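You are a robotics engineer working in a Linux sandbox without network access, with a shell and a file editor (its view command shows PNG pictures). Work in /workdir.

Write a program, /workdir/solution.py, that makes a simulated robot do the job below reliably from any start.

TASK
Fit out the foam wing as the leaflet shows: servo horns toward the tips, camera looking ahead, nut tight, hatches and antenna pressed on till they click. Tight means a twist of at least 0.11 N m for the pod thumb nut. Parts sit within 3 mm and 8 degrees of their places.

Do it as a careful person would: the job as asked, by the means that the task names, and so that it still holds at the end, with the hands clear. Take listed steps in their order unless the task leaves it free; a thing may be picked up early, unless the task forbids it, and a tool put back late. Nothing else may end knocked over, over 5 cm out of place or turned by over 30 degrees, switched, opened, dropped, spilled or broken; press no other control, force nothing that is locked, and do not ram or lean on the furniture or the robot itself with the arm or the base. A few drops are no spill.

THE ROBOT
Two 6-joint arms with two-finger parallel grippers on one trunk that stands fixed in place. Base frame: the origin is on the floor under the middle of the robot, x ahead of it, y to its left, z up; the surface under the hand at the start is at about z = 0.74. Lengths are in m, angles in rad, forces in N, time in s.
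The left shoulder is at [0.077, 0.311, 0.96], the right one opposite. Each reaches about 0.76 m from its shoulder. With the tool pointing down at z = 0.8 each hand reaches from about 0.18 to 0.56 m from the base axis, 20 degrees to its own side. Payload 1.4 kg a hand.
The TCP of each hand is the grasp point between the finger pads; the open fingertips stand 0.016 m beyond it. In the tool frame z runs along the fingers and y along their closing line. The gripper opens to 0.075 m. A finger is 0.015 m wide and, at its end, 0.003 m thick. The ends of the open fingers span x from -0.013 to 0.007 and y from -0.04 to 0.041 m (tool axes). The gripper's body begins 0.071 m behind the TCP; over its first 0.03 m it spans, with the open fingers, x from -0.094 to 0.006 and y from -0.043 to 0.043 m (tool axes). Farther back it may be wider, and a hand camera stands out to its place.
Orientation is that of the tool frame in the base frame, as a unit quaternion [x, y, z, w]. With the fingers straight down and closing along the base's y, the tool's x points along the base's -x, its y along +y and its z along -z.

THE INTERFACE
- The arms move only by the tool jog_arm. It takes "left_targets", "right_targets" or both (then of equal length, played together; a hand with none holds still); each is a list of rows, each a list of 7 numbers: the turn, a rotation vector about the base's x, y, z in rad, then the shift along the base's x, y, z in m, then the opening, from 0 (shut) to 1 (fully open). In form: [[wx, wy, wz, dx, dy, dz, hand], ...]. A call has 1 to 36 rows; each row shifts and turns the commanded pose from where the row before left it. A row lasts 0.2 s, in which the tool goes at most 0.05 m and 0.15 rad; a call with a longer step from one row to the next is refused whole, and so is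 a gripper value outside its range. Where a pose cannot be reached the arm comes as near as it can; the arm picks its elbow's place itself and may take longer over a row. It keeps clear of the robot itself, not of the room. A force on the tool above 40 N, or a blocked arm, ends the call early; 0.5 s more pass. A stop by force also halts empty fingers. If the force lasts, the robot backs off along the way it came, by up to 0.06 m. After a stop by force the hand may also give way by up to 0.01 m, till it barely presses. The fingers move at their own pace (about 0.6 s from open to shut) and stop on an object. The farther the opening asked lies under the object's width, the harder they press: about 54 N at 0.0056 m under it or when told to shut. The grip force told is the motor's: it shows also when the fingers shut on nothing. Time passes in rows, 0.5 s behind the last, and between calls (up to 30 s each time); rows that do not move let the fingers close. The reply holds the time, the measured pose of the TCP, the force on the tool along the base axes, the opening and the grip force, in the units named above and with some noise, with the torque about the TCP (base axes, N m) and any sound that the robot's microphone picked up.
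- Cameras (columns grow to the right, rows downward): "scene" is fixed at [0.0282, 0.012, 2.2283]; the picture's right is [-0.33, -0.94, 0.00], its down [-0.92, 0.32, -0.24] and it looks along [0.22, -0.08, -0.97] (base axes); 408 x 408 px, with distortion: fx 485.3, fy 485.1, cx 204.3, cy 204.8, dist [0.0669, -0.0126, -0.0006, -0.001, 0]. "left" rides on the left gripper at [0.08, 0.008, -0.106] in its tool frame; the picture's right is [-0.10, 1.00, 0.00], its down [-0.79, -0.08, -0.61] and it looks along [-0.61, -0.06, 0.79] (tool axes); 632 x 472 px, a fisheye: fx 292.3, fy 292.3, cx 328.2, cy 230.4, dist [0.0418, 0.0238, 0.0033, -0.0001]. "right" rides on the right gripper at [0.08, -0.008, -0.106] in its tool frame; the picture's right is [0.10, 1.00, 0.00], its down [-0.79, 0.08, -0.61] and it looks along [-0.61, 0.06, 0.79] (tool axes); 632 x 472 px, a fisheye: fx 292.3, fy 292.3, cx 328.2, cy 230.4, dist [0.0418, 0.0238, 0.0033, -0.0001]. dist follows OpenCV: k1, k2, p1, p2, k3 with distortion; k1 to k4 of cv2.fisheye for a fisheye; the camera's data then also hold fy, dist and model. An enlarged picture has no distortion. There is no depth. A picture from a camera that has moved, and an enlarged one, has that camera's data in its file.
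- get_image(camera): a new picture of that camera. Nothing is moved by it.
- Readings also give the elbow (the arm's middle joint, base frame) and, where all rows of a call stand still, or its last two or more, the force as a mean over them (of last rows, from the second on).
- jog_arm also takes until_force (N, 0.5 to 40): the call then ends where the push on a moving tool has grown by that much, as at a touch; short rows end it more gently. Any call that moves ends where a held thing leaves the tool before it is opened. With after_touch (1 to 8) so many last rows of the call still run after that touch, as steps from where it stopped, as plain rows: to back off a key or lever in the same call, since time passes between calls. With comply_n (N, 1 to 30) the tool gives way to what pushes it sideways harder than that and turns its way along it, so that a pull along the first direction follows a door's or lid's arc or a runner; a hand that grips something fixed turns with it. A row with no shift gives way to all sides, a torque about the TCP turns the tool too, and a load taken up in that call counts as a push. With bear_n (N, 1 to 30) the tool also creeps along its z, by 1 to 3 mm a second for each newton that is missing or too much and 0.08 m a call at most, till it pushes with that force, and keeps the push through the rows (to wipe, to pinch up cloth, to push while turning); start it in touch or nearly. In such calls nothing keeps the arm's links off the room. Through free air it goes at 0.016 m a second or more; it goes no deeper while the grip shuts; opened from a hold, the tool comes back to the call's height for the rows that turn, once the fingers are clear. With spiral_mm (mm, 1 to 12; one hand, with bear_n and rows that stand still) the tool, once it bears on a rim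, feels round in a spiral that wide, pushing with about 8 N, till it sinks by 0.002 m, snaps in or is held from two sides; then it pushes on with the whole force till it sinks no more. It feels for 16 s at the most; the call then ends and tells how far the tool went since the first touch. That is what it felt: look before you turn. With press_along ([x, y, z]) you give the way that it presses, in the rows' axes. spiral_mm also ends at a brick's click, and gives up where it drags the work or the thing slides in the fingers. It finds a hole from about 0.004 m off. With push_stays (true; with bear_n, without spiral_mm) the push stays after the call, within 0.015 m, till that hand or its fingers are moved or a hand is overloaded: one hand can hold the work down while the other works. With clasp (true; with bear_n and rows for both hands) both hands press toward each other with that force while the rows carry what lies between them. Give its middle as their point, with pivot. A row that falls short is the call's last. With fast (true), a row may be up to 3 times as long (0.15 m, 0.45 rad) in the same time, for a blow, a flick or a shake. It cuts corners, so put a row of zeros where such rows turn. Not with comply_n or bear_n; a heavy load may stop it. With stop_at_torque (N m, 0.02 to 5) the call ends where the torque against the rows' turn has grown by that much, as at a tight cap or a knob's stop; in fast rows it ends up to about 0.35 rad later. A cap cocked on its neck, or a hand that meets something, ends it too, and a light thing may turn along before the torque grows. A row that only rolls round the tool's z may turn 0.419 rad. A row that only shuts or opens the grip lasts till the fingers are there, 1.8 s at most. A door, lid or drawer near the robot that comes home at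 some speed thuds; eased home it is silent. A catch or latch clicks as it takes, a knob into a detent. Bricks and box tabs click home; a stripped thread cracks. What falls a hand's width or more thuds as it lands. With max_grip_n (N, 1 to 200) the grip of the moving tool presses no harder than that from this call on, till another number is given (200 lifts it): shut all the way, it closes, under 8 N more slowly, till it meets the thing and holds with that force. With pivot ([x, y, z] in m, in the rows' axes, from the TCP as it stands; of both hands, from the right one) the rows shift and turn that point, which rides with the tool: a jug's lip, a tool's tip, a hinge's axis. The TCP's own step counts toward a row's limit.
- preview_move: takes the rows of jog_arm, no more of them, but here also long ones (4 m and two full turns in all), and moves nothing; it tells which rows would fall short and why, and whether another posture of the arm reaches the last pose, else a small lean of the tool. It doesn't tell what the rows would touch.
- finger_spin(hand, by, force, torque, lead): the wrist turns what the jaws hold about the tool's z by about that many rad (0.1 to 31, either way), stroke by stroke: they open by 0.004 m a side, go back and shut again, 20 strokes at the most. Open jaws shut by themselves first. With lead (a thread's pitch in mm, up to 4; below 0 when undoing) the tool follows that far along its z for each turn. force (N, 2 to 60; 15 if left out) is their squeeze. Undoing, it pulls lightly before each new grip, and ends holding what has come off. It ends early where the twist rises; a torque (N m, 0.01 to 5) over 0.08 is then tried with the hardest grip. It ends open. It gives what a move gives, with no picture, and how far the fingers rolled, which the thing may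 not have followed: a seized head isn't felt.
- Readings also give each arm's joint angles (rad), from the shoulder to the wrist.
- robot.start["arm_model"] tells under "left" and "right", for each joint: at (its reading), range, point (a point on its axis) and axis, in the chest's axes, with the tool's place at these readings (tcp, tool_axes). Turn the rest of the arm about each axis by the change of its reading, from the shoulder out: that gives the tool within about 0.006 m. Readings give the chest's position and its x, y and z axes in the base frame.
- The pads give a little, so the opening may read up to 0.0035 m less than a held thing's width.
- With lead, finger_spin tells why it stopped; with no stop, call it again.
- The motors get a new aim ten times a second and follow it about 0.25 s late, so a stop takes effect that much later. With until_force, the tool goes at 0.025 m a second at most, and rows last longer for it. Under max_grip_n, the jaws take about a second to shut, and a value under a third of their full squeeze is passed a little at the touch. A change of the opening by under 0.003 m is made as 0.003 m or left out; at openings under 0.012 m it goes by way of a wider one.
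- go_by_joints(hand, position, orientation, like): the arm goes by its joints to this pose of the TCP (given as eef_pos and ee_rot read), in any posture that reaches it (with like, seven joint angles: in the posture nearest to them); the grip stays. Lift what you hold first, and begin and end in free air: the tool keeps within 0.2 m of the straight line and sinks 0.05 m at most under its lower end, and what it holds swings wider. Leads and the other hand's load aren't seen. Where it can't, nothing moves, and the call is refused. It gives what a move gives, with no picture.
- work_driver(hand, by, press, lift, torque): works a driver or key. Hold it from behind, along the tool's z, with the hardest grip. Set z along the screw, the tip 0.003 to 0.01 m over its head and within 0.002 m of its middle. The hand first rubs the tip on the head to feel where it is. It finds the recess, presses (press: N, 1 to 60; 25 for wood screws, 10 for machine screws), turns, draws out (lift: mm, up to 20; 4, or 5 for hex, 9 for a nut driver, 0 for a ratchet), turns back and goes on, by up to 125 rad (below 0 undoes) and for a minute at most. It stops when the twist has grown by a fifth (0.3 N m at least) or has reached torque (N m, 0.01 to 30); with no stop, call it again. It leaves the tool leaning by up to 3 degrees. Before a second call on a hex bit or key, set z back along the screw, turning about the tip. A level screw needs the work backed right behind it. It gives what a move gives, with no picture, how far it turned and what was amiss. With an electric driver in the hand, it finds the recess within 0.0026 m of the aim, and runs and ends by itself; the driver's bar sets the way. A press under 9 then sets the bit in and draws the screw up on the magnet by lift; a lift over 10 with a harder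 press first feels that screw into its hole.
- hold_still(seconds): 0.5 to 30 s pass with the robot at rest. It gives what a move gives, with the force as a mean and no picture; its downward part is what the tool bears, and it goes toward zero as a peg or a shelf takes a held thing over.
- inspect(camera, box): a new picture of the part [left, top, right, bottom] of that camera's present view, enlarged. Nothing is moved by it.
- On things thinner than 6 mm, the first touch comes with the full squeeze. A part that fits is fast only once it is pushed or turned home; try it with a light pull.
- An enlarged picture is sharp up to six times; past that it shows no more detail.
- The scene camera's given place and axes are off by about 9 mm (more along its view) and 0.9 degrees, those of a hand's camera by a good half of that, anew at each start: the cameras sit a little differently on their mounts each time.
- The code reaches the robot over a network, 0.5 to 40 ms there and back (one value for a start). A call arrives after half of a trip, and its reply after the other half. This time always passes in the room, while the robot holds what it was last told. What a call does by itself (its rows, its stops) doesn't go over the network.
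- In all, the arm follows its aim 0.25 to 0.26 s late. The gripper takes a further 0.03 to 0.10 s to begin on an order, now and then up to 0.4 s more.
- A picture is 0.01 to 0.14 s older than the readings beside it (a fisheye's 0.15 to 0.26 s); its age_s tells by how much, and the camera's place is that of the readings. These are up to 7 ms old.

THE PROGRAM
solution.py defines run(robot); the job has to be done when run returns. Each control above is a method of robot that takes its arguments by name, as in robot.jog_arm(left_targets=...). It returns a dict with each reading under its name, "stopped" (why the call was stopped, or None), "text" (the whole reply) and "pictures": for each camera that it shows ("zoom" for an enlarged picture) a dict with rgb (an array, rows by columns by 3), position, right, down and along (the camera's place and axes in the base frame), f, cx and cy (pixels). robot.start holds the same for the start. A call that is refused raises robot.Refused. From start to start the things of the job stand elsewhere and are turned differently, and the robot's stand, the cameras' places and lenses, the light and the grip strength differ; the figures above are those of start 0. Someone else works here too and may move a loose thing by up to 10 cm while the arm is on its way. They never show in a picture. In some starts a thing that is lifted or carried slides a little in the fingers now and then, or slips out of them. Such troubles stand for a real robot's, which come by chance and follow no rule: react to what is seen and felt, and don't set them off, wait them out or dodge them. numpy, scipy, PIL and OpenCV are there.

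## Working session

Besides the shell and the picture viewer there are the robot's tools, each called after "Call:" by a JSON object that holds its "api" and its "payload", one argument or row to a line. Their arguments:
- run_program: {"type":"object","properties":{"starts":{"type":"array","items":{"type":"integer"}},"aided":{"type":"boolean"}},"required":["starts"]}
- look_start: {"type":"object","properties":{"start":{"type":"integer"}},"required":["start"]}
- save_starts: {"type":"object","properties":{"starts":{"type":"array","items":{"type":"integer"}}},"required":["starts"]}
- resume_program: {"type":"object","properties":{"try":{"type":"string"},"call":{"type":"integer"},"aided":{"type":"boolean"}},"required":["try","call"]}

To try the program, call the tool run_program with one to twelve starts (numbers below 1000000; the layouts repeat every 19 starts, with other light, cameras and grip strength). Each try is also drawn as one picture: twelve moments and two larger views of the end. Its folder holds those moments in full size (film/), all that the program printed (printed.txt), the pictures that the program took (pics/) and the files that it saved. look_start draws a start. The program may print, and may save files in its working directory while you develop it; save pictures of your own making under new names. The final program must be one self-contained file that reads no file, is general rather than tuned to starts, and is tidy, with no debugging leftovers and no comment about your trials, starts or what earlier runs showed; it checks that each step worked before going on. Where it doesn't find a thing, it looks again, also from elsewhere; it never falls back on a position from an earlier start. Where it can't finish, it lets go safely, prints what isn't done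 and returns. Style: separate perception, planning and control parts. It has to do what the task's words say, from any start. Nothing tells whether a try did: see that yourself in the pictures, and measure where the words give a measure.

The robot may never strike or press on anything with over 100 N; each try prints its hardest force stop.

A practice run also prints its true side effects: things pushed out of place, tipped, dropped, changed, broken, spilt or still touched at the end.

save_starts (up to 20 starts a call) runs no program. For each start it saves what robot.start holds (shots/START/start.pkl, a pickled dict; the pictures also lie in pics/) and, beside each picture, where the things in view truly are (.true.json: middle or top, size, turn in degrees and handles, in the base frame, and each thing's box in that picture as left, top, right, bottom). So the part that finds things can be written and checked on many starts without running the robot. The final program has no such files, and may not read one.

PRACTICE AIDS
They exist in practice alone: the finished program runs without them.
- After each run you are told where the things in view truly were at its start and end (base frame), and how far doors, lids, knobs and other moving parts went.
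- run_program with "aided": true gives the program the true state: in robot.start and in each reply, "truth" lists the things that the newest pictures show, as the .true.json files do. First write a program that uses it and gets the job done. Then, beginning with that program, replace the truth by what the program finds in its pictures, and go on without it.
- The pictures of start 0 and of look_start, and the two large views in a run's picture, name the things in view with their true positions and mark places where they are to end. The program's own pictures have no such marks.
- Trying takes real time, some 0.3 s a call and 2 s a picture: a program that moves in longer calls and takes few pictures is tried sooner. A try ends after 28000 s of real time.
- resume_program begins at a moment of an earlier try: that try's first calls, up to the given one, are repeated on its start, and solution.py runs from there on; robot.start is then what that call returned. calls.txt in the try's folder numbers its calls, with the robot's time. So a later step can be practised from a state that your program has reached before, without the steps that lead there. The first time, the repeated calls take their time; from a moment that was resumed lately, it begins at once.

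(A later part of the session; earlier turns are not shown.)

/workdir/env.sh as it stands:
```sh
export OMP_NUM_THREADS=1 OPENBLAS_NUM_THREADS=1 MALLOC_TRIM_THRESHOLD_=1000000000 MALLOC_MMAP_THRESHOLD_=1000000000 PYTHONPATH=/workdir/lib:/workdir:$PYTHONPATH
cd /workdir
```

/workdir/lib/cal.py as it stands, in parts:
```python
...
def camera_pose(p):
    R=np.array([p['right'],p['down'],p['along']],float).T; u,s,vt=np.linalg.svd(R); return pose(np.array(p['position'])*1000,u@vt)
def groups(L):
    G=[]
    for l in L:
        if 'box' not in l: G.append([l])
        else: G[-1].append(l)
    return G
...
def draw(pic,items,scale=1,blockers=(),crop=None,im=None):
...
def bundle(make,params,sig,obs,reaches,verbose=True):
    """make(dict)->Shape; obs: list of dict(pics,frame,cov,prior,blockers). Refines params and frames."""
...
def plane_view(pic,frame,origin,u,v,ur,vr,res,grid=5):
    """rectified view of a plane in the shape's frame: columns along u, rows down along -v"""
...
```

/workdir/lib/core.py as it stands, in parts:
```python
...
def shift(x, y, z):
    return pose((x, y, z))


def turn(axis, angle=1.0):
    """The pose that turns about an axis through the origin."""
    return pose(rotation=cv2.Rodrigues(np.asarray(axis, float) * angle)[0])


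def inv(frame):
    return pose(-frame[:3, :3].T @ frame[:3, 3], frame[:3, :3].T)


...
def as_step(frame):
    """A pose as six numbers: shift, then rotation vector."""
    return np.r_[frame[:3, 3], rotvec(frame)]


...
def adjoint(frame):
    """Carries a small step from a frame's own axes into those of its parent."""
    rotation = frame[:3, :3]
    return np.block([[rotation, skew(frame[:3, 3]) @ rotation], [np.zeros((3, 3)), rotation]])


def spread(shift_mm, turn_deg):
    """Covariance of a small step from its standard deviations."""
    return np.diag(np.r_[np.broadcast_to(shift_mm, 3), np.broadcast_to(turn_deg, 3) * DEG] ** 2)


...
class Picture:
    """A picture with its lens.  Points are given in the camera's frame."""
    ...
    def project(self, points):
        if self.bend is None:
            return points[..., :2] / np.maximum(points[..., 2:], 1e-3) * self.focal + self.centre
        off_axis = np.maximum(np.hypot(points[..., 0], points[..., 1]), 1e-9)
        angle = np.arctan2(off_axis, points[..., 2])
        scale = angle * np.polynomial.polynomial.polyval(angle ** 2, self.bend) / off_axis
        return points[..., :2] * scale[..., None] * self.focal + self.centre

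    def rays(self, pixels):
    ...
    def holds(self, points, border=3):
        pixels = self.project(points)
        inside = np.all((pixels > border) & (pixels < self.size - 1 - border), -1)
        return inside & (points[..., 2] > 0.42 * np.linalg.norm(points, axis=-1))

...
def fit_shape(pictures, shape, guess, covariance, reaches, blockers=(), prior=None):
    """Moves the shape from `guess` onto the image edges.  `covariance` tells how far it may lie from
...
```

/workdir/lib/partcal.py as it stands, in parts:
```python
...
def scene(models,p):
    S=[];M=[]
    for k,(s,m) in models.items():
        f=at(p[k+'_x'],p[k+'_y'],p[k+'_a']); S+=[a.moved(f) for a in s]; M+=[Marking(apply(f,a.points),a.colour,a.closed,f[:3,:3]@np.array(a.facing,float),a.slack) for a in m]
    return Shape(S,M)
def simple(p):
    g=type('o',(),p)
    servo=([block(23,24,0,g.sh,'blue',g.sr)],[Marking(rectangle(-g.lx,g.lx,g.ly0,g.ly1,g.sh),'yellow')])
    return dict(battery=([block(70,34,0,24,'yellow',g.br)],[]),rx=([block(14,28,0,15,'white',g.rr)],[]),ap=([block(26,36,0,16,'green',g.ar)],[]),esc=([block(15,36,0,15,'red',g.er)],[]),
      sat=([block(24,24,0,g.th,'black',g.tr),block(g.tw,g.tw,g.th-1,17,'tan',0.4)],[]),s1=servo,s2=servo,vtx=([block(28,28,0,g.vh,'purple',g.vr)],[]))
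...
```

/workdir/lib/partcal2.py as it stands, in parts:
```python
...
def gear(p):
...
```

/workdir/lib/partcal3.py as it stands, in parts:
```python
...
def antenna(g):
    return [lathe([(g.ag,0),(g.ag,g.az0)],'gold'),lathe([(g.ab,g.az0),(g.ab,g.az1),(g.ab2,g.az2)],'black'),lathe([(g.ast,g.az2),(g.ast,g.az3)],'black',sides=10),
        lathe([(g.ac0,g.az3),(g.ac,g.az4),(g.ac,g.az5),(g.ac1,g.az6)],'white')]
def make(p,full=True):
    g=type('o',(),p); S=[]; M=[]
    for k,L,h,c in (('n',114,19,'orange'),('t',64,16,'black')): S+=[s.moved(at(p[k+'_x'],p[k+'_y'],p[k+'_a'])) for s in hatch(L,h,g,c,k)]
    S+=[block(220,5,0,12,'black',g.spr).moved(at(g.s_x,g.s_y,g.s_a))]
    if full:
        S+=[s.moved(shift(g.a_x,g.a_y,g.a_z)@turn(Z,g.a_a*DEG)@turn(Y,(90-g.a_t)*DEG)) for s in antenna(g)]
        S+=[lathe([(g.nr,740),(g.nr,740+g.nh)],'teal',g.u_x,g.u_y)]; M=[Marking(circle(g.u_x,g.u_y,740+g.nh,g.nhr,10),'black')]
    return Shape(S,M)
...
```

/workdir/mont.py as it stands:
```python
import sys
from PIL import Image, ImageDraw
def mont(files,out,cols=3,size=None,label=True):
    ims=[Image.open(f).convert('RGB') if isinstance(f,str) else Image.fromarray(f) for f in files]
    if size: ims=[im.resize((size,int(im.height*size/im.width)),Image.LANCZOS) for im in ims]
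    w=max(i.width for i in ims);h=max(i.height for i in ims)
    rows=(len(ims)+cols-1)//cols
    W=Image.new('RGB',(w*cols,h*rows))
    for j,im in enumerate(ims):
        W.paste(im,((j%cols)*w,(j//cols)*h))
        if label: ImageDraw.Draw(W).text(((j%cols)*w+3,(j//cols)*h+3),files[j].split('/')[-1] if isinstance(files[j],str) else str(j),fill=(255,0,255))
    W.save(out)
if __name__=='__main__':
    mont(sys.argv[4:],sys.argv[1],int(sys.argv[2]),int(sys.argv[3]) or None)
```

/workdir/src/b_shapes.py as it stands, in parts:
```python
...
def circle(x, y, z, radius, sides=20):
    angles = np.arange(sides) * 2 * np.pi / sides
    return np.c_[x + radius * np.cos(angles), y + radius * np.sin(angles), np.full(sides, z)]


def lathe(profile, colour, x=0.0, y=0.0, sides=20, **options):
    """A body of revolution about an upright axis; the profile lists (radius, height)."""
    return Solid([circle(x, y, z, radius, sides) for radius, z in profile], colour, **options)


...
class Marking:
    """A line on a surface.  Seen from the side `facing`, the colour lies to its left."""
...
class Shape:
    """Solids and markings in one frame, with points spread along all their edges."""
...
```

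View /workdir/v/a.png

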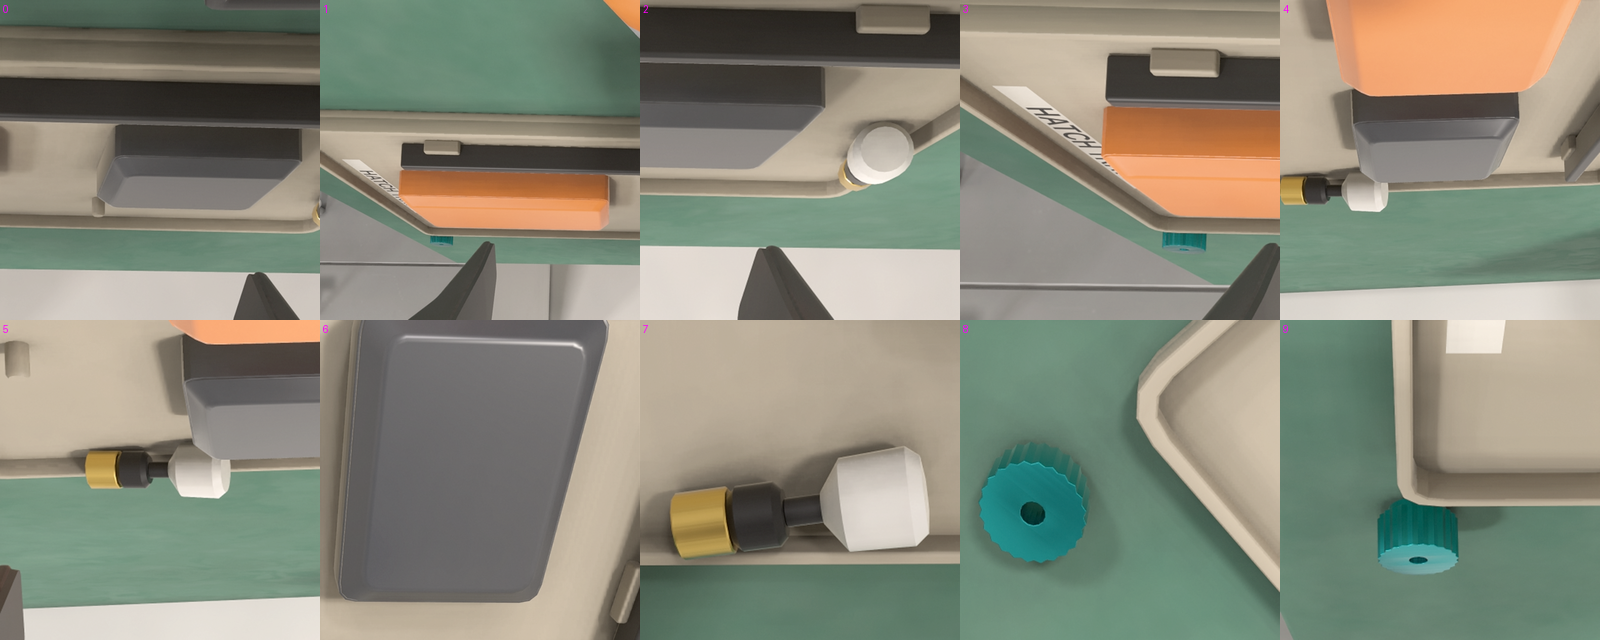

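View /workdir/v/b.png

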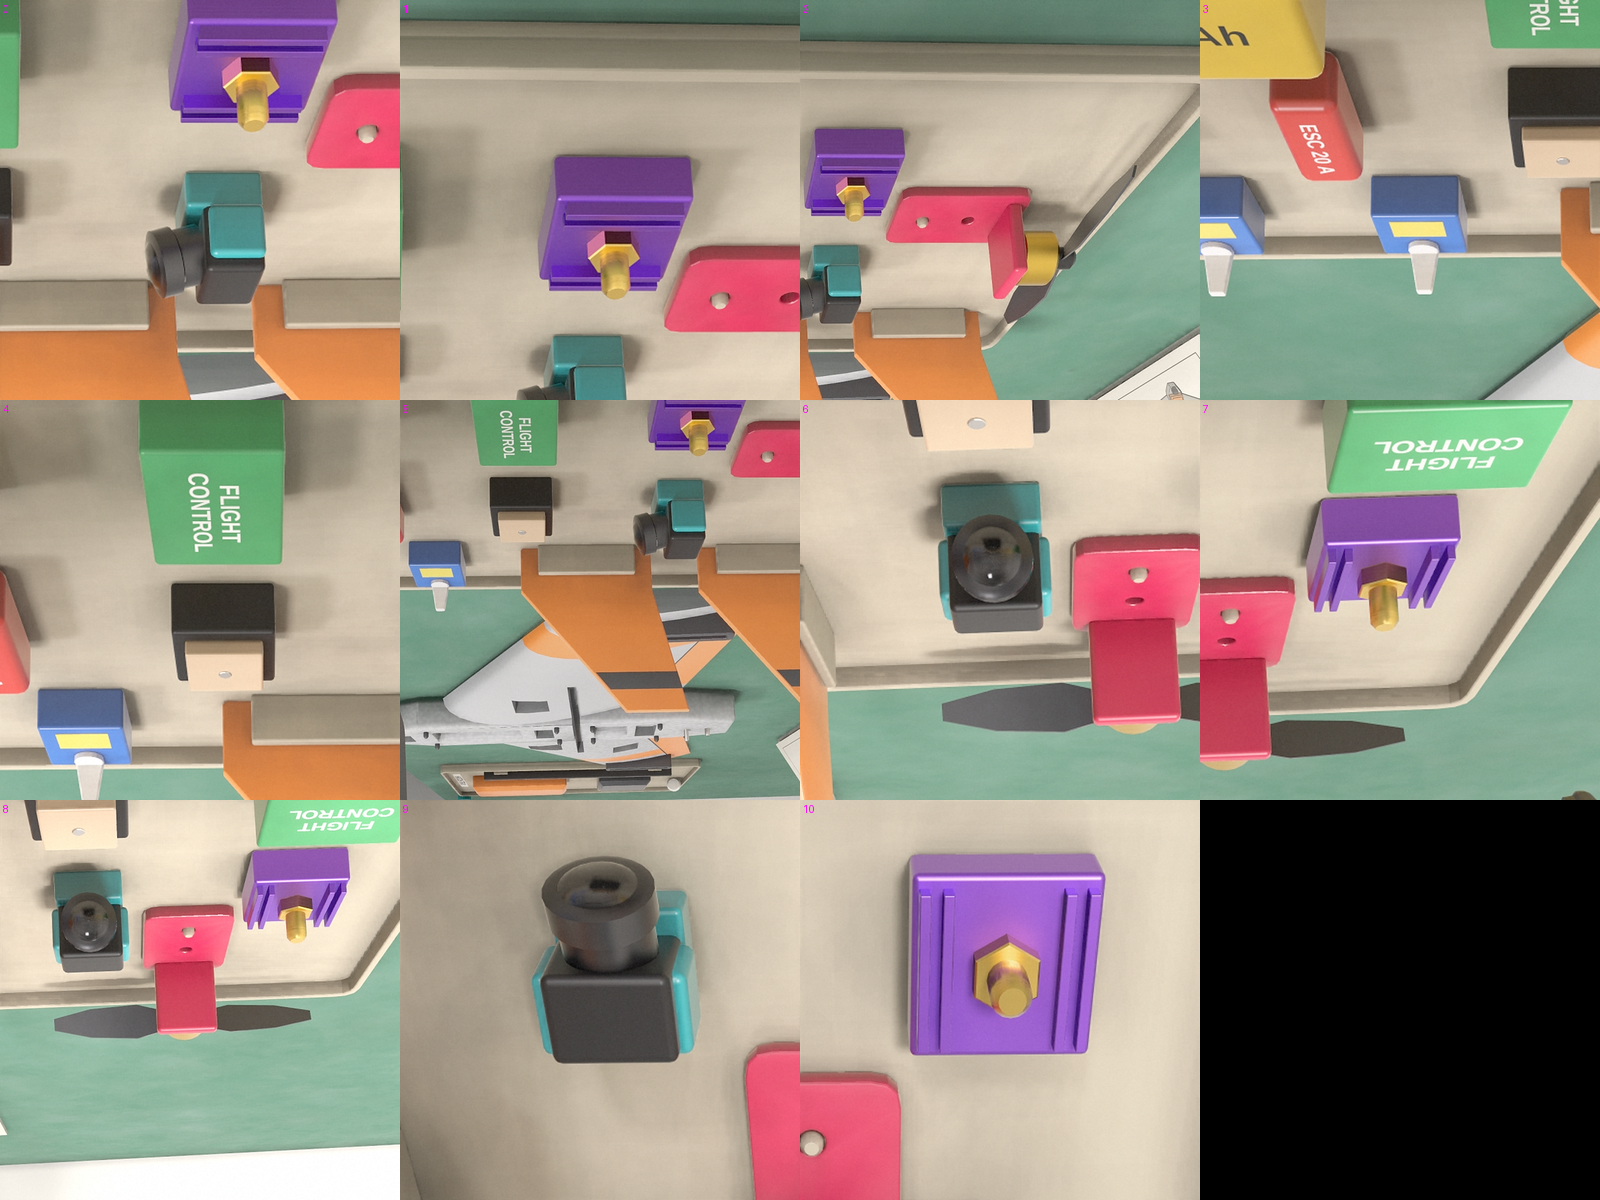

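```bash
cd /workdir; source env.sh; cat > t3.py <<'E'
from partcal3 import *
import partcal3
G8=groups(pickle.load(open('runs/008_start0/log.pkl','rb')))
def first(g,sh,c):
    pics=[Picture(l['pic']) for l in g]; cam=camera_pose(g[0]['pic']); best=None; A=adjoint(c)
    for a in (-4,0,4):
      for dx in (-12,0,12):
        for dy in (-12,0,12):
            f=fit_shape(pics,sh,inv(cam)@c@shift(dx,dy,0)@turn(Z,a*DEG)@inv(c),A@spread(8,3)@A.T,[8,4,2])
            if best is None or f.support>best.support: best=f
    print(best.support); return dict(pics=pics,frame=best.frame,cov=A@spread(8,3)@A.T)
if sys.argv[1]=='h':
    P=dict(partcal3.P); P.update(n_x=334.5,t_x=462.4)
    for k in 'nt': P.update({k+'c0':2,k+'c1':2,k+'a':1.0,k+'i':1.5,k+'j':1.5,k+'b':2.5,k+'e':4})
    SIG=dict(partcal3.SIG); SIG.update(spr=0,na=0,ta=0)
    P.update(a_x=527,a_y=-521,a_z=749.5,a_a=92,a_t=7,ag=5.5,az0=10,ab=5.5,az1=17,ab2=4,az2=19.5,ast=2.5,az3=25,ac0=3.5,ac=8.7,az4=28.5,az5=40,ac1=6.8,az6=42.5,nr=9,nh=11,u_x=248,u_y=-562,nhr=2)
    sh=make(P,False); obs=[first(g,sh,shift(400,-450,750)) for g in G[4:]+G8[:3]]
    p=bundle(lambda p:make(p,False),P,SIG,obs,[2,1.5,1,0.8]); F=[o['frame'] for o in obs]; pickle.dump((p,F),open('partcal3.pkl','wb'))
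    sh=make(p,False); ims=[draw(obs[i]['pics'][j],[(sh,F[i])]) for i,j in ((1,1),(2,2),(4,1),(4,2),(5,1))]
    ims+=[plane_view(obs[6]['pics'][2],F[6],(0,0,752),X,Y,(500,555),(-525,-470),0.087)]
    mont(ims,'v/a.png',3,530)
else:
    import partcal2
    P,F=pickle.load(open('partcal1.pkl','rb'))
    P.update(hr=4,hh=14,hw0=3,ht0=1.3,hw1=1.9,ht1=1.2,xr=5.2,xh=13.5,cr=3.1,ch=20.5,cr2=2.1,bx=6,bz=17.5,bt=0,c0=-4.5,cb=8,k0=1,k1=13,kz0=7,kz1=22,bl=14,l1=7,l2=8,la=13,lb=18,ph=3)
    SIG={'*':1.0,'bt':3,'gl':0,'gy':0,'gw':0,'gh':0}
    for k in POS:
        for s in 'xya': SIG[f'{k}_{s}']=0.4 if k in('camera','pod','f1') else 0
    def gear2(p):
        m=gear(p); m['vtx'][0][1]=m['vtx'][0][1]; return m
    mk=lambda p:scene(gear(p),p); A=adjoint(shift(350,220,750)); sh=scene(simple(P),P)
    obs=[dict(pics=[Picture(l['pic']) for l in g],frame=f,cov=A@spread(1,0.3)@A.T) for g,f in zip(G,F)]+[first(g,sh,shift(400,240,750)) for g in G8[5:]]
    p=bundle(mk,P,SIG,obs,[1,1,0.8,0.7]); pickle.dump((p,[o['frame'] for o in obs]),open('partcal2.pkl','wb'))
    sh=mk(p); mont([draw(obs[i]['pics'][j],[(sh,obs[i]['frame'])]) for i,j in ((4,1),(5,1),(6,1),(6,2),(4,2),(4,3),(4,4),(5,3))],'v/b.png',4,400)
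E
(python3 t3.py h > h.txt 2>&1 &) ; python3 t3.py g; sleep 5; cat h.txt
```

```text
0.658278248701329
0.6101193309548794
0.8089756600641104
support [0.64 0.67 0.71 0.74 0.57 0.59 0.63] rms [0.19 0.16 0.14 0.16 0.24 0.28 0.26]
sh=12.32, sr=1.21, lx=7.08, ly0=0.01, ly1=9.16, br=2.54, rr=0.72, ar=0.91, er=3.04, th=13.45, tr=1.18, tw=18.16, vh=12.91, vr=2.24, hr=4.44, hh=12.53, hy=-6.84, hw0=4.03, ht0=0.85, hw1=1.71, ht1=-0.23, hz=26.11, xr=5.16, xh=13.79, cr=2.73, ch=21.38, cr2=2.10, bx=6.11(±0.3), bz=16.48, bt=5.84(±0.4), c0=-4.29(±0.3), cb=8.53(±0.5), k0=1.29(±0.3), k1=12.57(±0.3), kz0=8.68, kz1=21.55, bl=12.76, l1=6.66, l2=7.85, la=12.20, lb=18.09, fx=22.48, fz=20.98(±0.4), ft=9.62, fz2=20.78, fs0=59.98, fs1=68.11, mz=19.00, p0=-32.36(±0.3), p1=14.21(±0.3), pw=14.92, pc=2.61, ph=3.81, u0=6.72(±0.3), u1=11.60(±0.3), uw=10.85, uh=29.78, mr=9.32, m1=23.95(±0.3), nr=3.90, n1=32.72(±0.3), hor=2.44, ho0=-21.55(±0.3), ho1=-4.69(±0.3), camera_x=448.78(±0.3), camera_y=215.14, camera_a=-2.83, f1_x=423.87, f1_y=166.07, f1_a=-2.97, pod_x=504.84(±0.3), pod_y=244.40, pod_a=-3.12
0.6102481227378193
0.6892980133419659
0.6427161307230993
0.7041134669645615
0.5055883846349628
0.5901641991959674
0.628603688943639
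support [0.69 0.64 0.69 0.72 0.64 0.66 0.71] rms [0.19 0.15 0.22 0.2  0.21 0.22 0.23]
n_x=333.92, n_y=-452.04(±0.3), n_a=-2.34, t_x=463.97, t_y=-457.20(±0.3), t_a=-2.22, s_x=406.01(±0.3), s_y=-393.77, s_a=-2.42, nc0=1.18, nc1=2.96, ni=-1.00, nj=-0.43, nb=4.85, ne=5.28, tc0=2.76, tc1=3.06, ti=-0.47, tj=-0.21, tb=4.75, te=5.32, a_x=527.00(±2.0), a_y=-521.00(±2.0), a_z=749.50(±2.0), a_a=92.00(±2.0), a_t=7.00(±2.0), ag=5.50(±2.0), az0=10.00(±2.0), ab=5.50(±2.0), az1=17.00(±2.0), ab2=4.00(±2.0), az2=19.50(±2.0), ast=2.50(±2.0), az3=25.00(±2.0), ac0=3.50(±2.0), ac=8.70(±2.0), az4=28.50(±2.0), az5=40.00(±2.0), ac1=6.80(±2.0), az6=42.50(±2.0), nr=9.00(±2.0), nh=11.00(±2.0), u_x=248.00(±2.0), u_y=-562.00(±2.0), nhr=2.00(±2.0)
```

View /workdir/v/a.png

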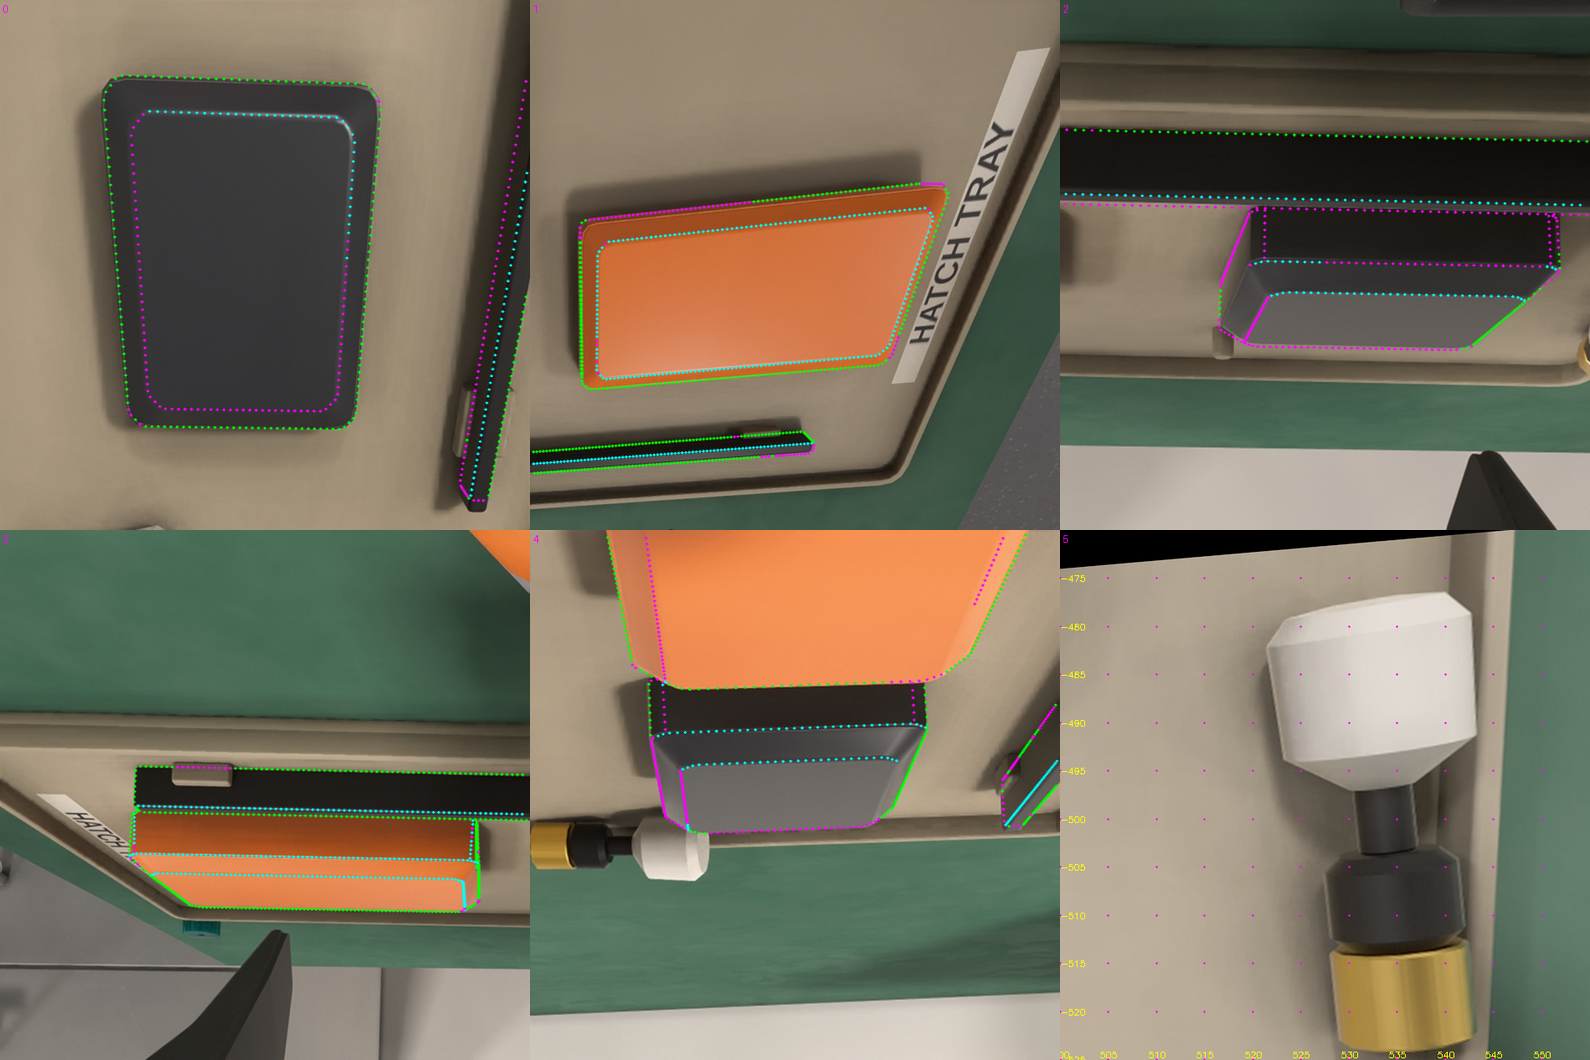

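View /workdir/v/b.png

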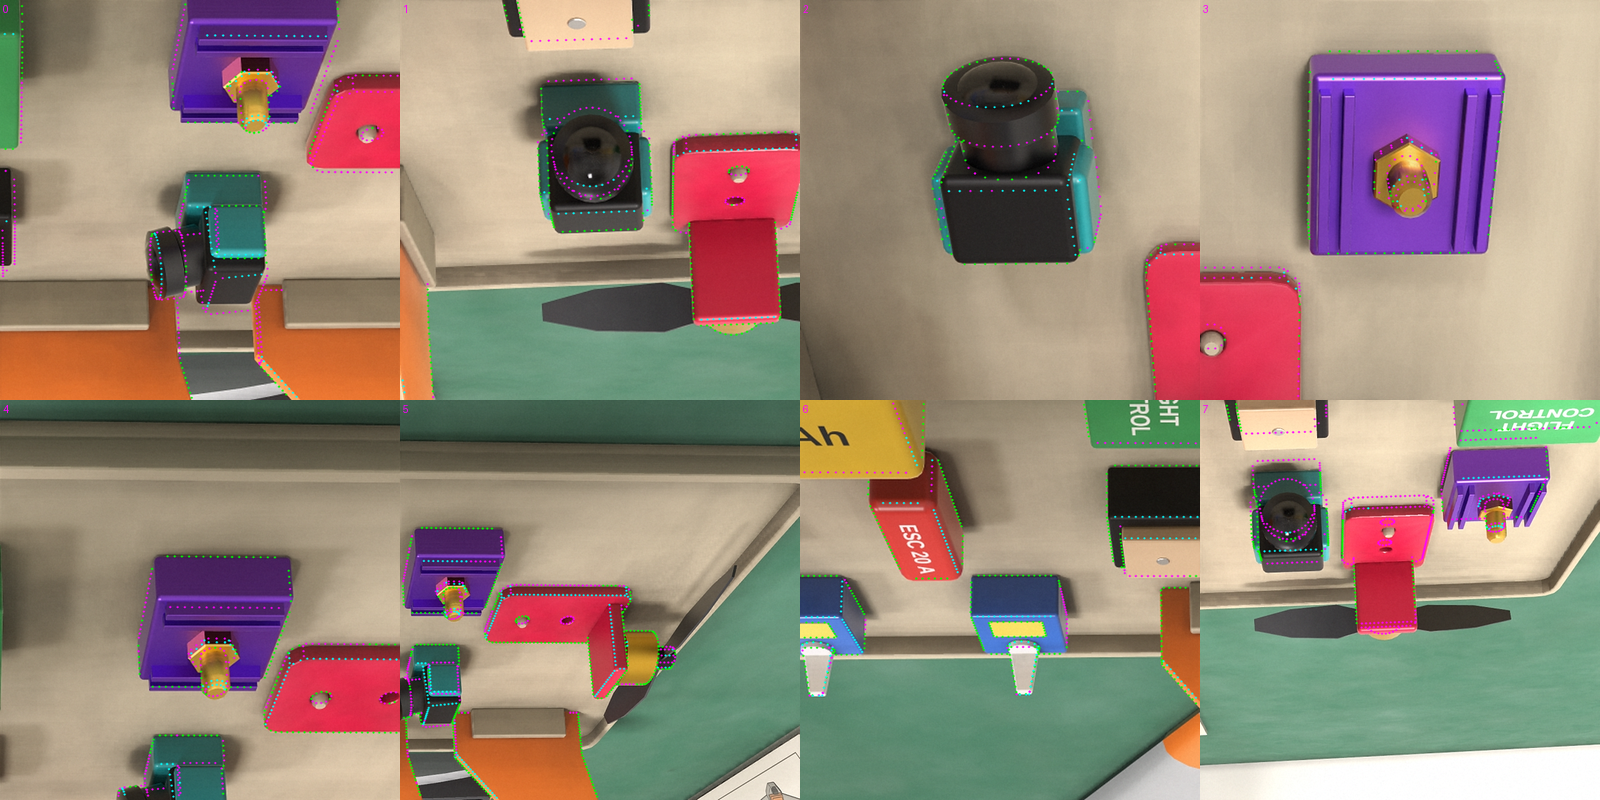

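```bash
cd /workdir; source env.sh; cat > t1.py <<'E'
from cal import *
for run in ('008_start0','004_start0'):
  for g in groups(pickle.load(open(f'runs/{run}/log.pkl','rb')))[4:]:
    c0=camera_pose(g[0]['pic']); print(g[0]['tag'],g[0]['pic'].get('age_s'))
    for l in g[1:4]: print('   ',as_step(inv(c0)@camera_pose(l['pic']))*[1,1,1,57.3,57.3,57.3],l['pic'].get('age_s'),l['box'],l['pic']['f'],l['pic']['cx'],l['pic']['cy'])
E
python3 t1.py
```

```text
Re 0.176
    [-0.01  0.01  0.1  -0.01  0.04 -0.01] 0.196 [284, 110, 364, 190] 2127.2 348.2 927.4
La 0.246
    [-0.1   0.01  0.   -0.    0.   -0.01] 0.243 [315, 94, 395, 174] 2035.4 112.6 1029.2
    [-0.1  -0.09  0.02 -0.    0.   -0.02] 0.226 [322, 61, 402, 141] 1861.3 72.6 1217.3
    [-0.1  -0.09  0.02 -0.    0.   -0.02] 0.233 [352, 62, 472, 182] 1213.2 -90.4 834.5
Lb 0.246
    [ 0.    0.    0.    0.01 -0.    0.  ] 0.242 [267, 110, 347, 190] 2108.2 479.2 924.7
    [0.   0.   0.   0.01 0.01 0.  ] 0.239 [331, 104, 411, 184] 2050.1 -8.9 959.7
    [ 0.1  -0.01 -0.01  0.02  0.04 -0.  ] 0.246 [279, 109, 399, 229] 1436.2 257.8 638.9
Lc 0.226
    [0.   0.   0.   0.   0.01 0.  ] 0.246 [223, 115, 303, 195] 2050.1 806.7 881.9
    [-0.    0.06 -0.08  0.    0.01  0.01] 0.252 [311, 109, 391, 189] 2101.9 140.3 931.4
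R0 0.18
    [ 0.  0.  0. -0.  0. -0.] 0.19 [120, 0, 260, 140] 771.8 808.4 881.5
    [-0.01  0.08  0.06 -0.01 -0.01 -0.01] 0.186 [225, 8, 425, 208] 725.1 326.4 687.5
    [ 0.09  0.09  0.07 -0.02 -0.01 -0.02] 0.193 [341, 28, 481, 168] 955.2 -21.7 838.3
R1 0.173
    [ 0.31 -0.24  0.19  0.11  0.07  0.  ] 0.169 [255, 9, 395, 149] 989.9 329.5 914.0
    [ 0.41 -0.29  0.28  0.16  0.1  -0.01] 0.189 [231, 88, 371, 228] 1185.7 441.1 641.4
    [ 0.61 -0.34  0.37  0.21  0.14 -0.01] 0.186 [330, 55, 470, 195] 1053.3 5.2 759.8
R2 0.169
    [-0.1   0.02  0.14 -0.01  0.01 -0.01] 0.189 [438, 0, 578, 140] 667.5 -269.2 842.2
    [-0.19  0.18  0.27  0.    0.05 -0.04] 0.196 [340, 3, 540, 203] 610.8 -17.5 689.1
    [-0.29  0.34  0.39  0.01  0.08 -0.06] 0.183 [197, 27, 337, 167] 983.7 572.2 848.1
R3 0.195
    [ 0.    0.    0.   -0.    0.   -0.01] 0.181 [107, 131, 247, 271] 966.9 907.4 439.1
    [ 0.    0.    0.   -0.    0.   -0.01] 0.178 [122, 2, 322, 202] 615.6 634.7 691.8
    [ 0.   -0.06  0.08 -0.    0.   -0.01] 0.198 [316, 70, 456, 210] 1112.1 58.5 709.3
```

```bash
cd /workdir; source env.sh; cat > t1.py <<'E'
from cal import *
def offs(a,b):
    A,B=Picture(a['pic']),Picture(b['pic']); w,h=A.size
    u=np.stack(np.meshgrid(np.arange(w),np.arange(h)),-1); r=A.rays(u); ok=B.holds(r)
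    if ok.mean()<0.12: return None
    ys,xs=np.nonzero(ok); wb=cv2.remap(B.rgb,B.project(r).astype(np.float32),None,cv2.INTER_CUBIC).mean(-1); ga=A.rgb.mean(-1)
    M=np.eye(2,3,dtype=np.float32)
    try: c,M=cv2.findTransformECC(cv2.GaussianBlur(ga,(0,0),3),cv2.GaussianBlur(wb,(0,0),3),M,cv2.MOTION_TRANSLATION,(3,60,1e-5),cv2.erode(ok.astype(np.uint8),np.ones((15,15))),1)
    except Exception as e: return None
    return (M[:,2]/A.focal[0]*1000).round(1).tolist()
for run,sl in (('008_start0',slice(0,9)),('004_start0',slice(0,2))):
  for g in groups(pickle.load(open(f'runs/{run}/log.pkl','rb')))[sl]:
    print(g[0]['tag'],'mrad raw-zoom',[(l['box'][2]-l['box'][0],offs(l,g[0])) for l in g[1:]])
E
python3 t1.py
```

```text
Ra mrad raw-zoom [(106, [-1.3, -4.1]), (160, [1.4, -6.9]), (80, [-0.7, -4.6]), (80, [1.2, -7.2])]
Rb mrad raw-zoom [(106, [-0.6, -0.0]), (80, [-1.4, 1.1])]
Rc mrad raw-zoom [(106, [-0.8, -9.5]), (80, [0.9, -14.2])]
Rd mrad raw-zoom [(80, [-0.9, 0.4])]
Re mrad raw-zoom [(80, [-0.6, 0.4])]
La mrad raw-zoom [(80, [-0.9, -2.9]), (80, [-3.2, -6.3]), (120, [-5.5, -6.5]), (80, [-2.7, -6.1]), (80, [-3.3, -6.2]), (140, [-3.3, -5.0])]
Lb mrad raw-zoom [(80, [-1.1, -8.8]), (80, [-2.2, -15.9]), (120, [-2.6, -14.9])]
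Lc mrad raw-zoom [(80, [0.0, -0.2]), (80, [-2.7, -6.2])]
L0 mrad raw-zoom [(160, [-0.1, -0.1]), (106, [-0.1, 0.5]), (106, [0.2, 0.0]), (106, [-0.2, -0.3]), (106, [-0.1, -0.1]), (106, [-0.6, 1.9]), (106, [-0.5, 0.3])]
L1 mrad raw-zoom [(106, [0.2, -0.9]), (106, [0.1, -0.9]), (160, [0.1, -0.0]), (160, [-0.4, -1.7]), (160, [0.6, -3.6])]
```

```bash
cd /workdir; source env.sh
cat > t3.py <<'E'
from partcal3 import *
import partcal3
G8=groups(pickle.load(open('runs/008_start0/log.pkl','rb')))
def split(Gs,F,sh,c,skip=()):
    obs=[]
    for n,(g,f) in enumerate(zip(Gs,F)):
        A=adjoint(inv(f)); cov=A@spread(1.0,0.5)@A.T
        for j,l in enumerate(g[1:],1):
            if (n,j) in skip: continue
            pics=[Picture(l['pic'])]; r=fit_shape(pics,sh,f,cov,[4,2,1.2])
            if r.seen>40: obs.append(dict(pics=pics,frame=r.frame,prior=f,cov=cov,tag=l['tag']))
    return obs
if sys.argv[1]=='h':
    P,F=pickle.load(open('partcal3.pkl','rb')); P.update(n_x=334.6,t_x=462.4,s_x=407)
    for k in 'nt': P.update({k+'c0':2.3,k+'c1':2.3,k+'a':1.0,k+'i':0,k+'j':0,k+'b':4.5,k+'e':4.8})
    SIG=dict(partcal3.SIG); SIG.update(spr=0.3,na=0,ta=0,ni=0,nj=0,ti=0,tj=0); SIG['*']=1
    P.update(a_x=532,a_y=-522,a_z=750,a_a=92,a_t=7,ag=6,az0=9,ab=6,az1=17,ab2=4.3,az2=19,ast=2.7,az3=25,ac0=3.5,ac=9,az4=28.5,az5=39.5,ac1=7,az6=42,nr=9,nh=11,u_x=248,u_y=-562,nhr=2)
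    obs=split(G[4:]+G8[:3],F,make(P,False),None)
    p=bundle(lambda p:make(p,False),{k:v for k,v in P.items() if k in partcal3.P},SIG,obs,[1.5,1,0.8])
    sh=make({**P,**p},False); T={o['tag']:o for o in obs}; ims=[draw(T[t]['pics'][0],[(sh,T[t]['frame'])]) for t in ('R1 tail','R2 nose','Rb tail')]
    # antenna and nut on their own
    def ant(p): return Shape(antenna(type('o',(),p)),spacing=1.0)
    A={k:P[k] for k in 'ag az0 ab az1 ab2 az2 ast az3 ac0 ac az4 az5 ac1 az6'.split()}; ao=[]
    for t in ('R1 ant','R2 ant','Rb ant','Rc ant'):
        best=None
        for dx in (-4,0,4):
          for dy in (-3,0,3):
            f=fit_shape(T[t]['pics'],ant(A),T[t]['frame']@shift(532+dx,-520+dy,750)@turn(Z,95*DEG)@turn(Y,83*DEG),spread(2,(5,5,0.1)),[4,2,1])
            if best is None or f.support>best.support: best=f
        ao.append(dict(pics=T[t]['pics'],frame=best.frame,prior=T[t]['frame']@shift(532,-520,750)@turn(Z,95*DEG)@turn(Y,83*DEG),cov=spread(2,(5,5,0.1))))
    a=bundle(ant,A,{'*':1},ao,[1,1,0.7]); print([(inv(T[t]['frame'])@o['frame'])[:3,3].round(1) for t,o in zip(('R1 ant','R2 ant','Rb ant','Rc ant'),ao)])
    ims+=[draw(o['pics'][0],[(ant(a),o['frame'])]) for o in ao[2:]]
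    def nut(p): return Shape([lathe([(p['r'],0),(p['r'],p['h'])],'teal')],[Marking(circle(0,0,p['h'],p['hr'],10),'black')],1.0)
    no=[]; N=dict(r=9,h=11,hr=2)
    for g in G8[3:5]:
        pics=[Picture(g[1]['pic'])]; cam=camera_pose(g[1]['pic']); best=None
        for dx in range(-16,17,8):
          for dy in range(-16,17,8):
            f=fit_shape(pics,nut(N),inv(cam)@shift(245+dx,-562+dy,740),spread((10,10,1.5),(1,1,0.1)),[6,3,1])
            if best is None or f.support*f.seen>best.support*best.seen: best=f
        no.append(dict(pics=pics,frame=best.frame,prior=best.frame,cov=spread((10,10,1.5),(1,1,0.1))))
    n=bundle(nut,N,{'*':1},no,[1.5,1,0.7]); ims+=[draw(no[0]['pics'][0],[(nut(n),no[0]['frame'])])]
    mont(ims,'v/a.png',3,450)
else:
    P,F=pickle.load(open('partcal2.pkl','rb'))
    P.update(vh=10.6,vr=1,hy=-6,hz=25,hr=4,hh=14,hw0=3,ht0=1.3,hw1=1.9,ht1=1.2,xr=5.2,xh=13.5,cr=3.1,ch=20.5,cr2=2.1,bx=6.5,bz=17.5,bt=0,c0=-4.5,cb=8,k0=1,k1=13,kz0=8,kz1=22,bl=13.5,l1=6.8,l2=8,la=12.5,lb=18,ph=3)
    SIG={'*':0.5,'bt':2,'gl':0,'gy':0,'gw':0,'gh':0}
    for k in 'br rr ar er lx ly0 ly1 tw fx fz ft fz2 fs0 fs1'.split(): SIG[k]=0
    for k in POS:
        for s in 'xya': SIG[f'{k}_{s}']=0.3 if k in('camera','pod') else 0
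    mk=lambda p:scene(gear(p),p); obs=[o for o in split(G[:4]+G8[5:],F,mk(P),None) if o['tag'].split()[-1] in('camera','vtx','transmitter','pod','servo','sat')]
    p=bundle(mk,P,SIG,obs,[1,0.8,0.7]); pickle.dump((p,None),open('partcal4.pkl','wb')); T={o['tag']:o for o in obs}
    sh=mk(p); mont([draw(T[t]['pics'][0],[(sh,T[t]['frame'])]) for t in ('La camera','Lb camera','Lc camera','Lc vtx','La vtx','La pod','La servo','Lb pod')],'v/b.png',4,400)
E
(python3 t3.py h > h.txt 2>&1 &) ; python3 t3.py g; sleep 5; cat h.txt
```

```text
support [0.68 0.64 0.73 0.71 0.72 0.65 0.65 0.77 0.75 0.66 0.68 0.7  0.73 0.74 0.73 0.66 0.63 0.71 0.77 0.77 0.71 0.69 0.69 0.62 0.69] rms [0.12 0.13 0.14 0.14 0.15 0.17 0.16 0.12 0.1  0.2  0.16 0.15 0.12 0.15 0.17 0.18 0.16 0.17 0.16 0.15 0.14 0.16 0.16 0.16 0.16]
sh=12.11, sr=1.09, th=13.08, tr=0.89, vh=9.85, vr=0.95, hr=4.42, hh=12.78, hy=-6.82, hw0=3.97, ht0=2.35, hw1=1.92, ht1=0.47, hz=25.76, xr=5.37, xh=13.99, cr=3.01, ch=20.63, cr2=2.18, bx=6.00, bz=16.06, bt=8.13(±0.3), c0=-4.40, cb=8.65, k0=0.75, k1=13.31, kz0=9.48, kz1=22.13, bl=12.81, l1=6.65, l2=7.80, la=12.07, lb=18.05, mz=18.78, p0=-32.47, p1=14.12, pw=14.94, pc=2.65, ph=3.59, u0=6.72, u1=11.43, uw=10.90, uh=29.69, mr=9.44, m1=23.80, nr=3.86, n1=32.70, hor=2.46, ho0=-21.62, ho1=-4.62, camera_x=448.66, camera_y=215.14, camera_a=-2.84, pod_x=504.64, pod_y=244.45, pod_a=-2.93
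support [0.67 0.63 0.64 0.8  0.64 0.73 0.76 0.77 0.8  0.8  0.81 0.84 0.75 0.78 0.77 0.73 0.78 0.63 0.75 0.67 0.74 0.55 0.49 0.66] rms [0.17 0.16 0.19 0.1  0.12 0.19 0.18 0.16 0.12 0.15 0.14 0.12 0.22 0.15 0.17 0.2  0.19 0.17 0.17 0.16 0.16 0.18 0.17 0.18]
n_x=334.02, n_y=-451.75, n_a=-2.38, t_x=462.50, t_y=-456.72, t_a=-2.46, s_x=406.73, s_y=-393.77, s_a=-2.34, spr=1.16, nc0=2.17, nc1=2.74, nb=4.68, ne=5.17, tc0=2.28, tc1=2.87, tb=4.97, te=4.94
Traceback (most recent call last):
  File "/workdir/t3.py", line 28, in <module>
    f=fit_shape(T[t]['pics'],ant(A),T[t]['frame']@shift(532+dx,-520+dy,750)@turn(Z,95*DEG)@turn(Y,83*DEG),spread(2,(5,5,0.1)),[4,2,1])
                ~^^^
KeyError: 'Rc ant'
```

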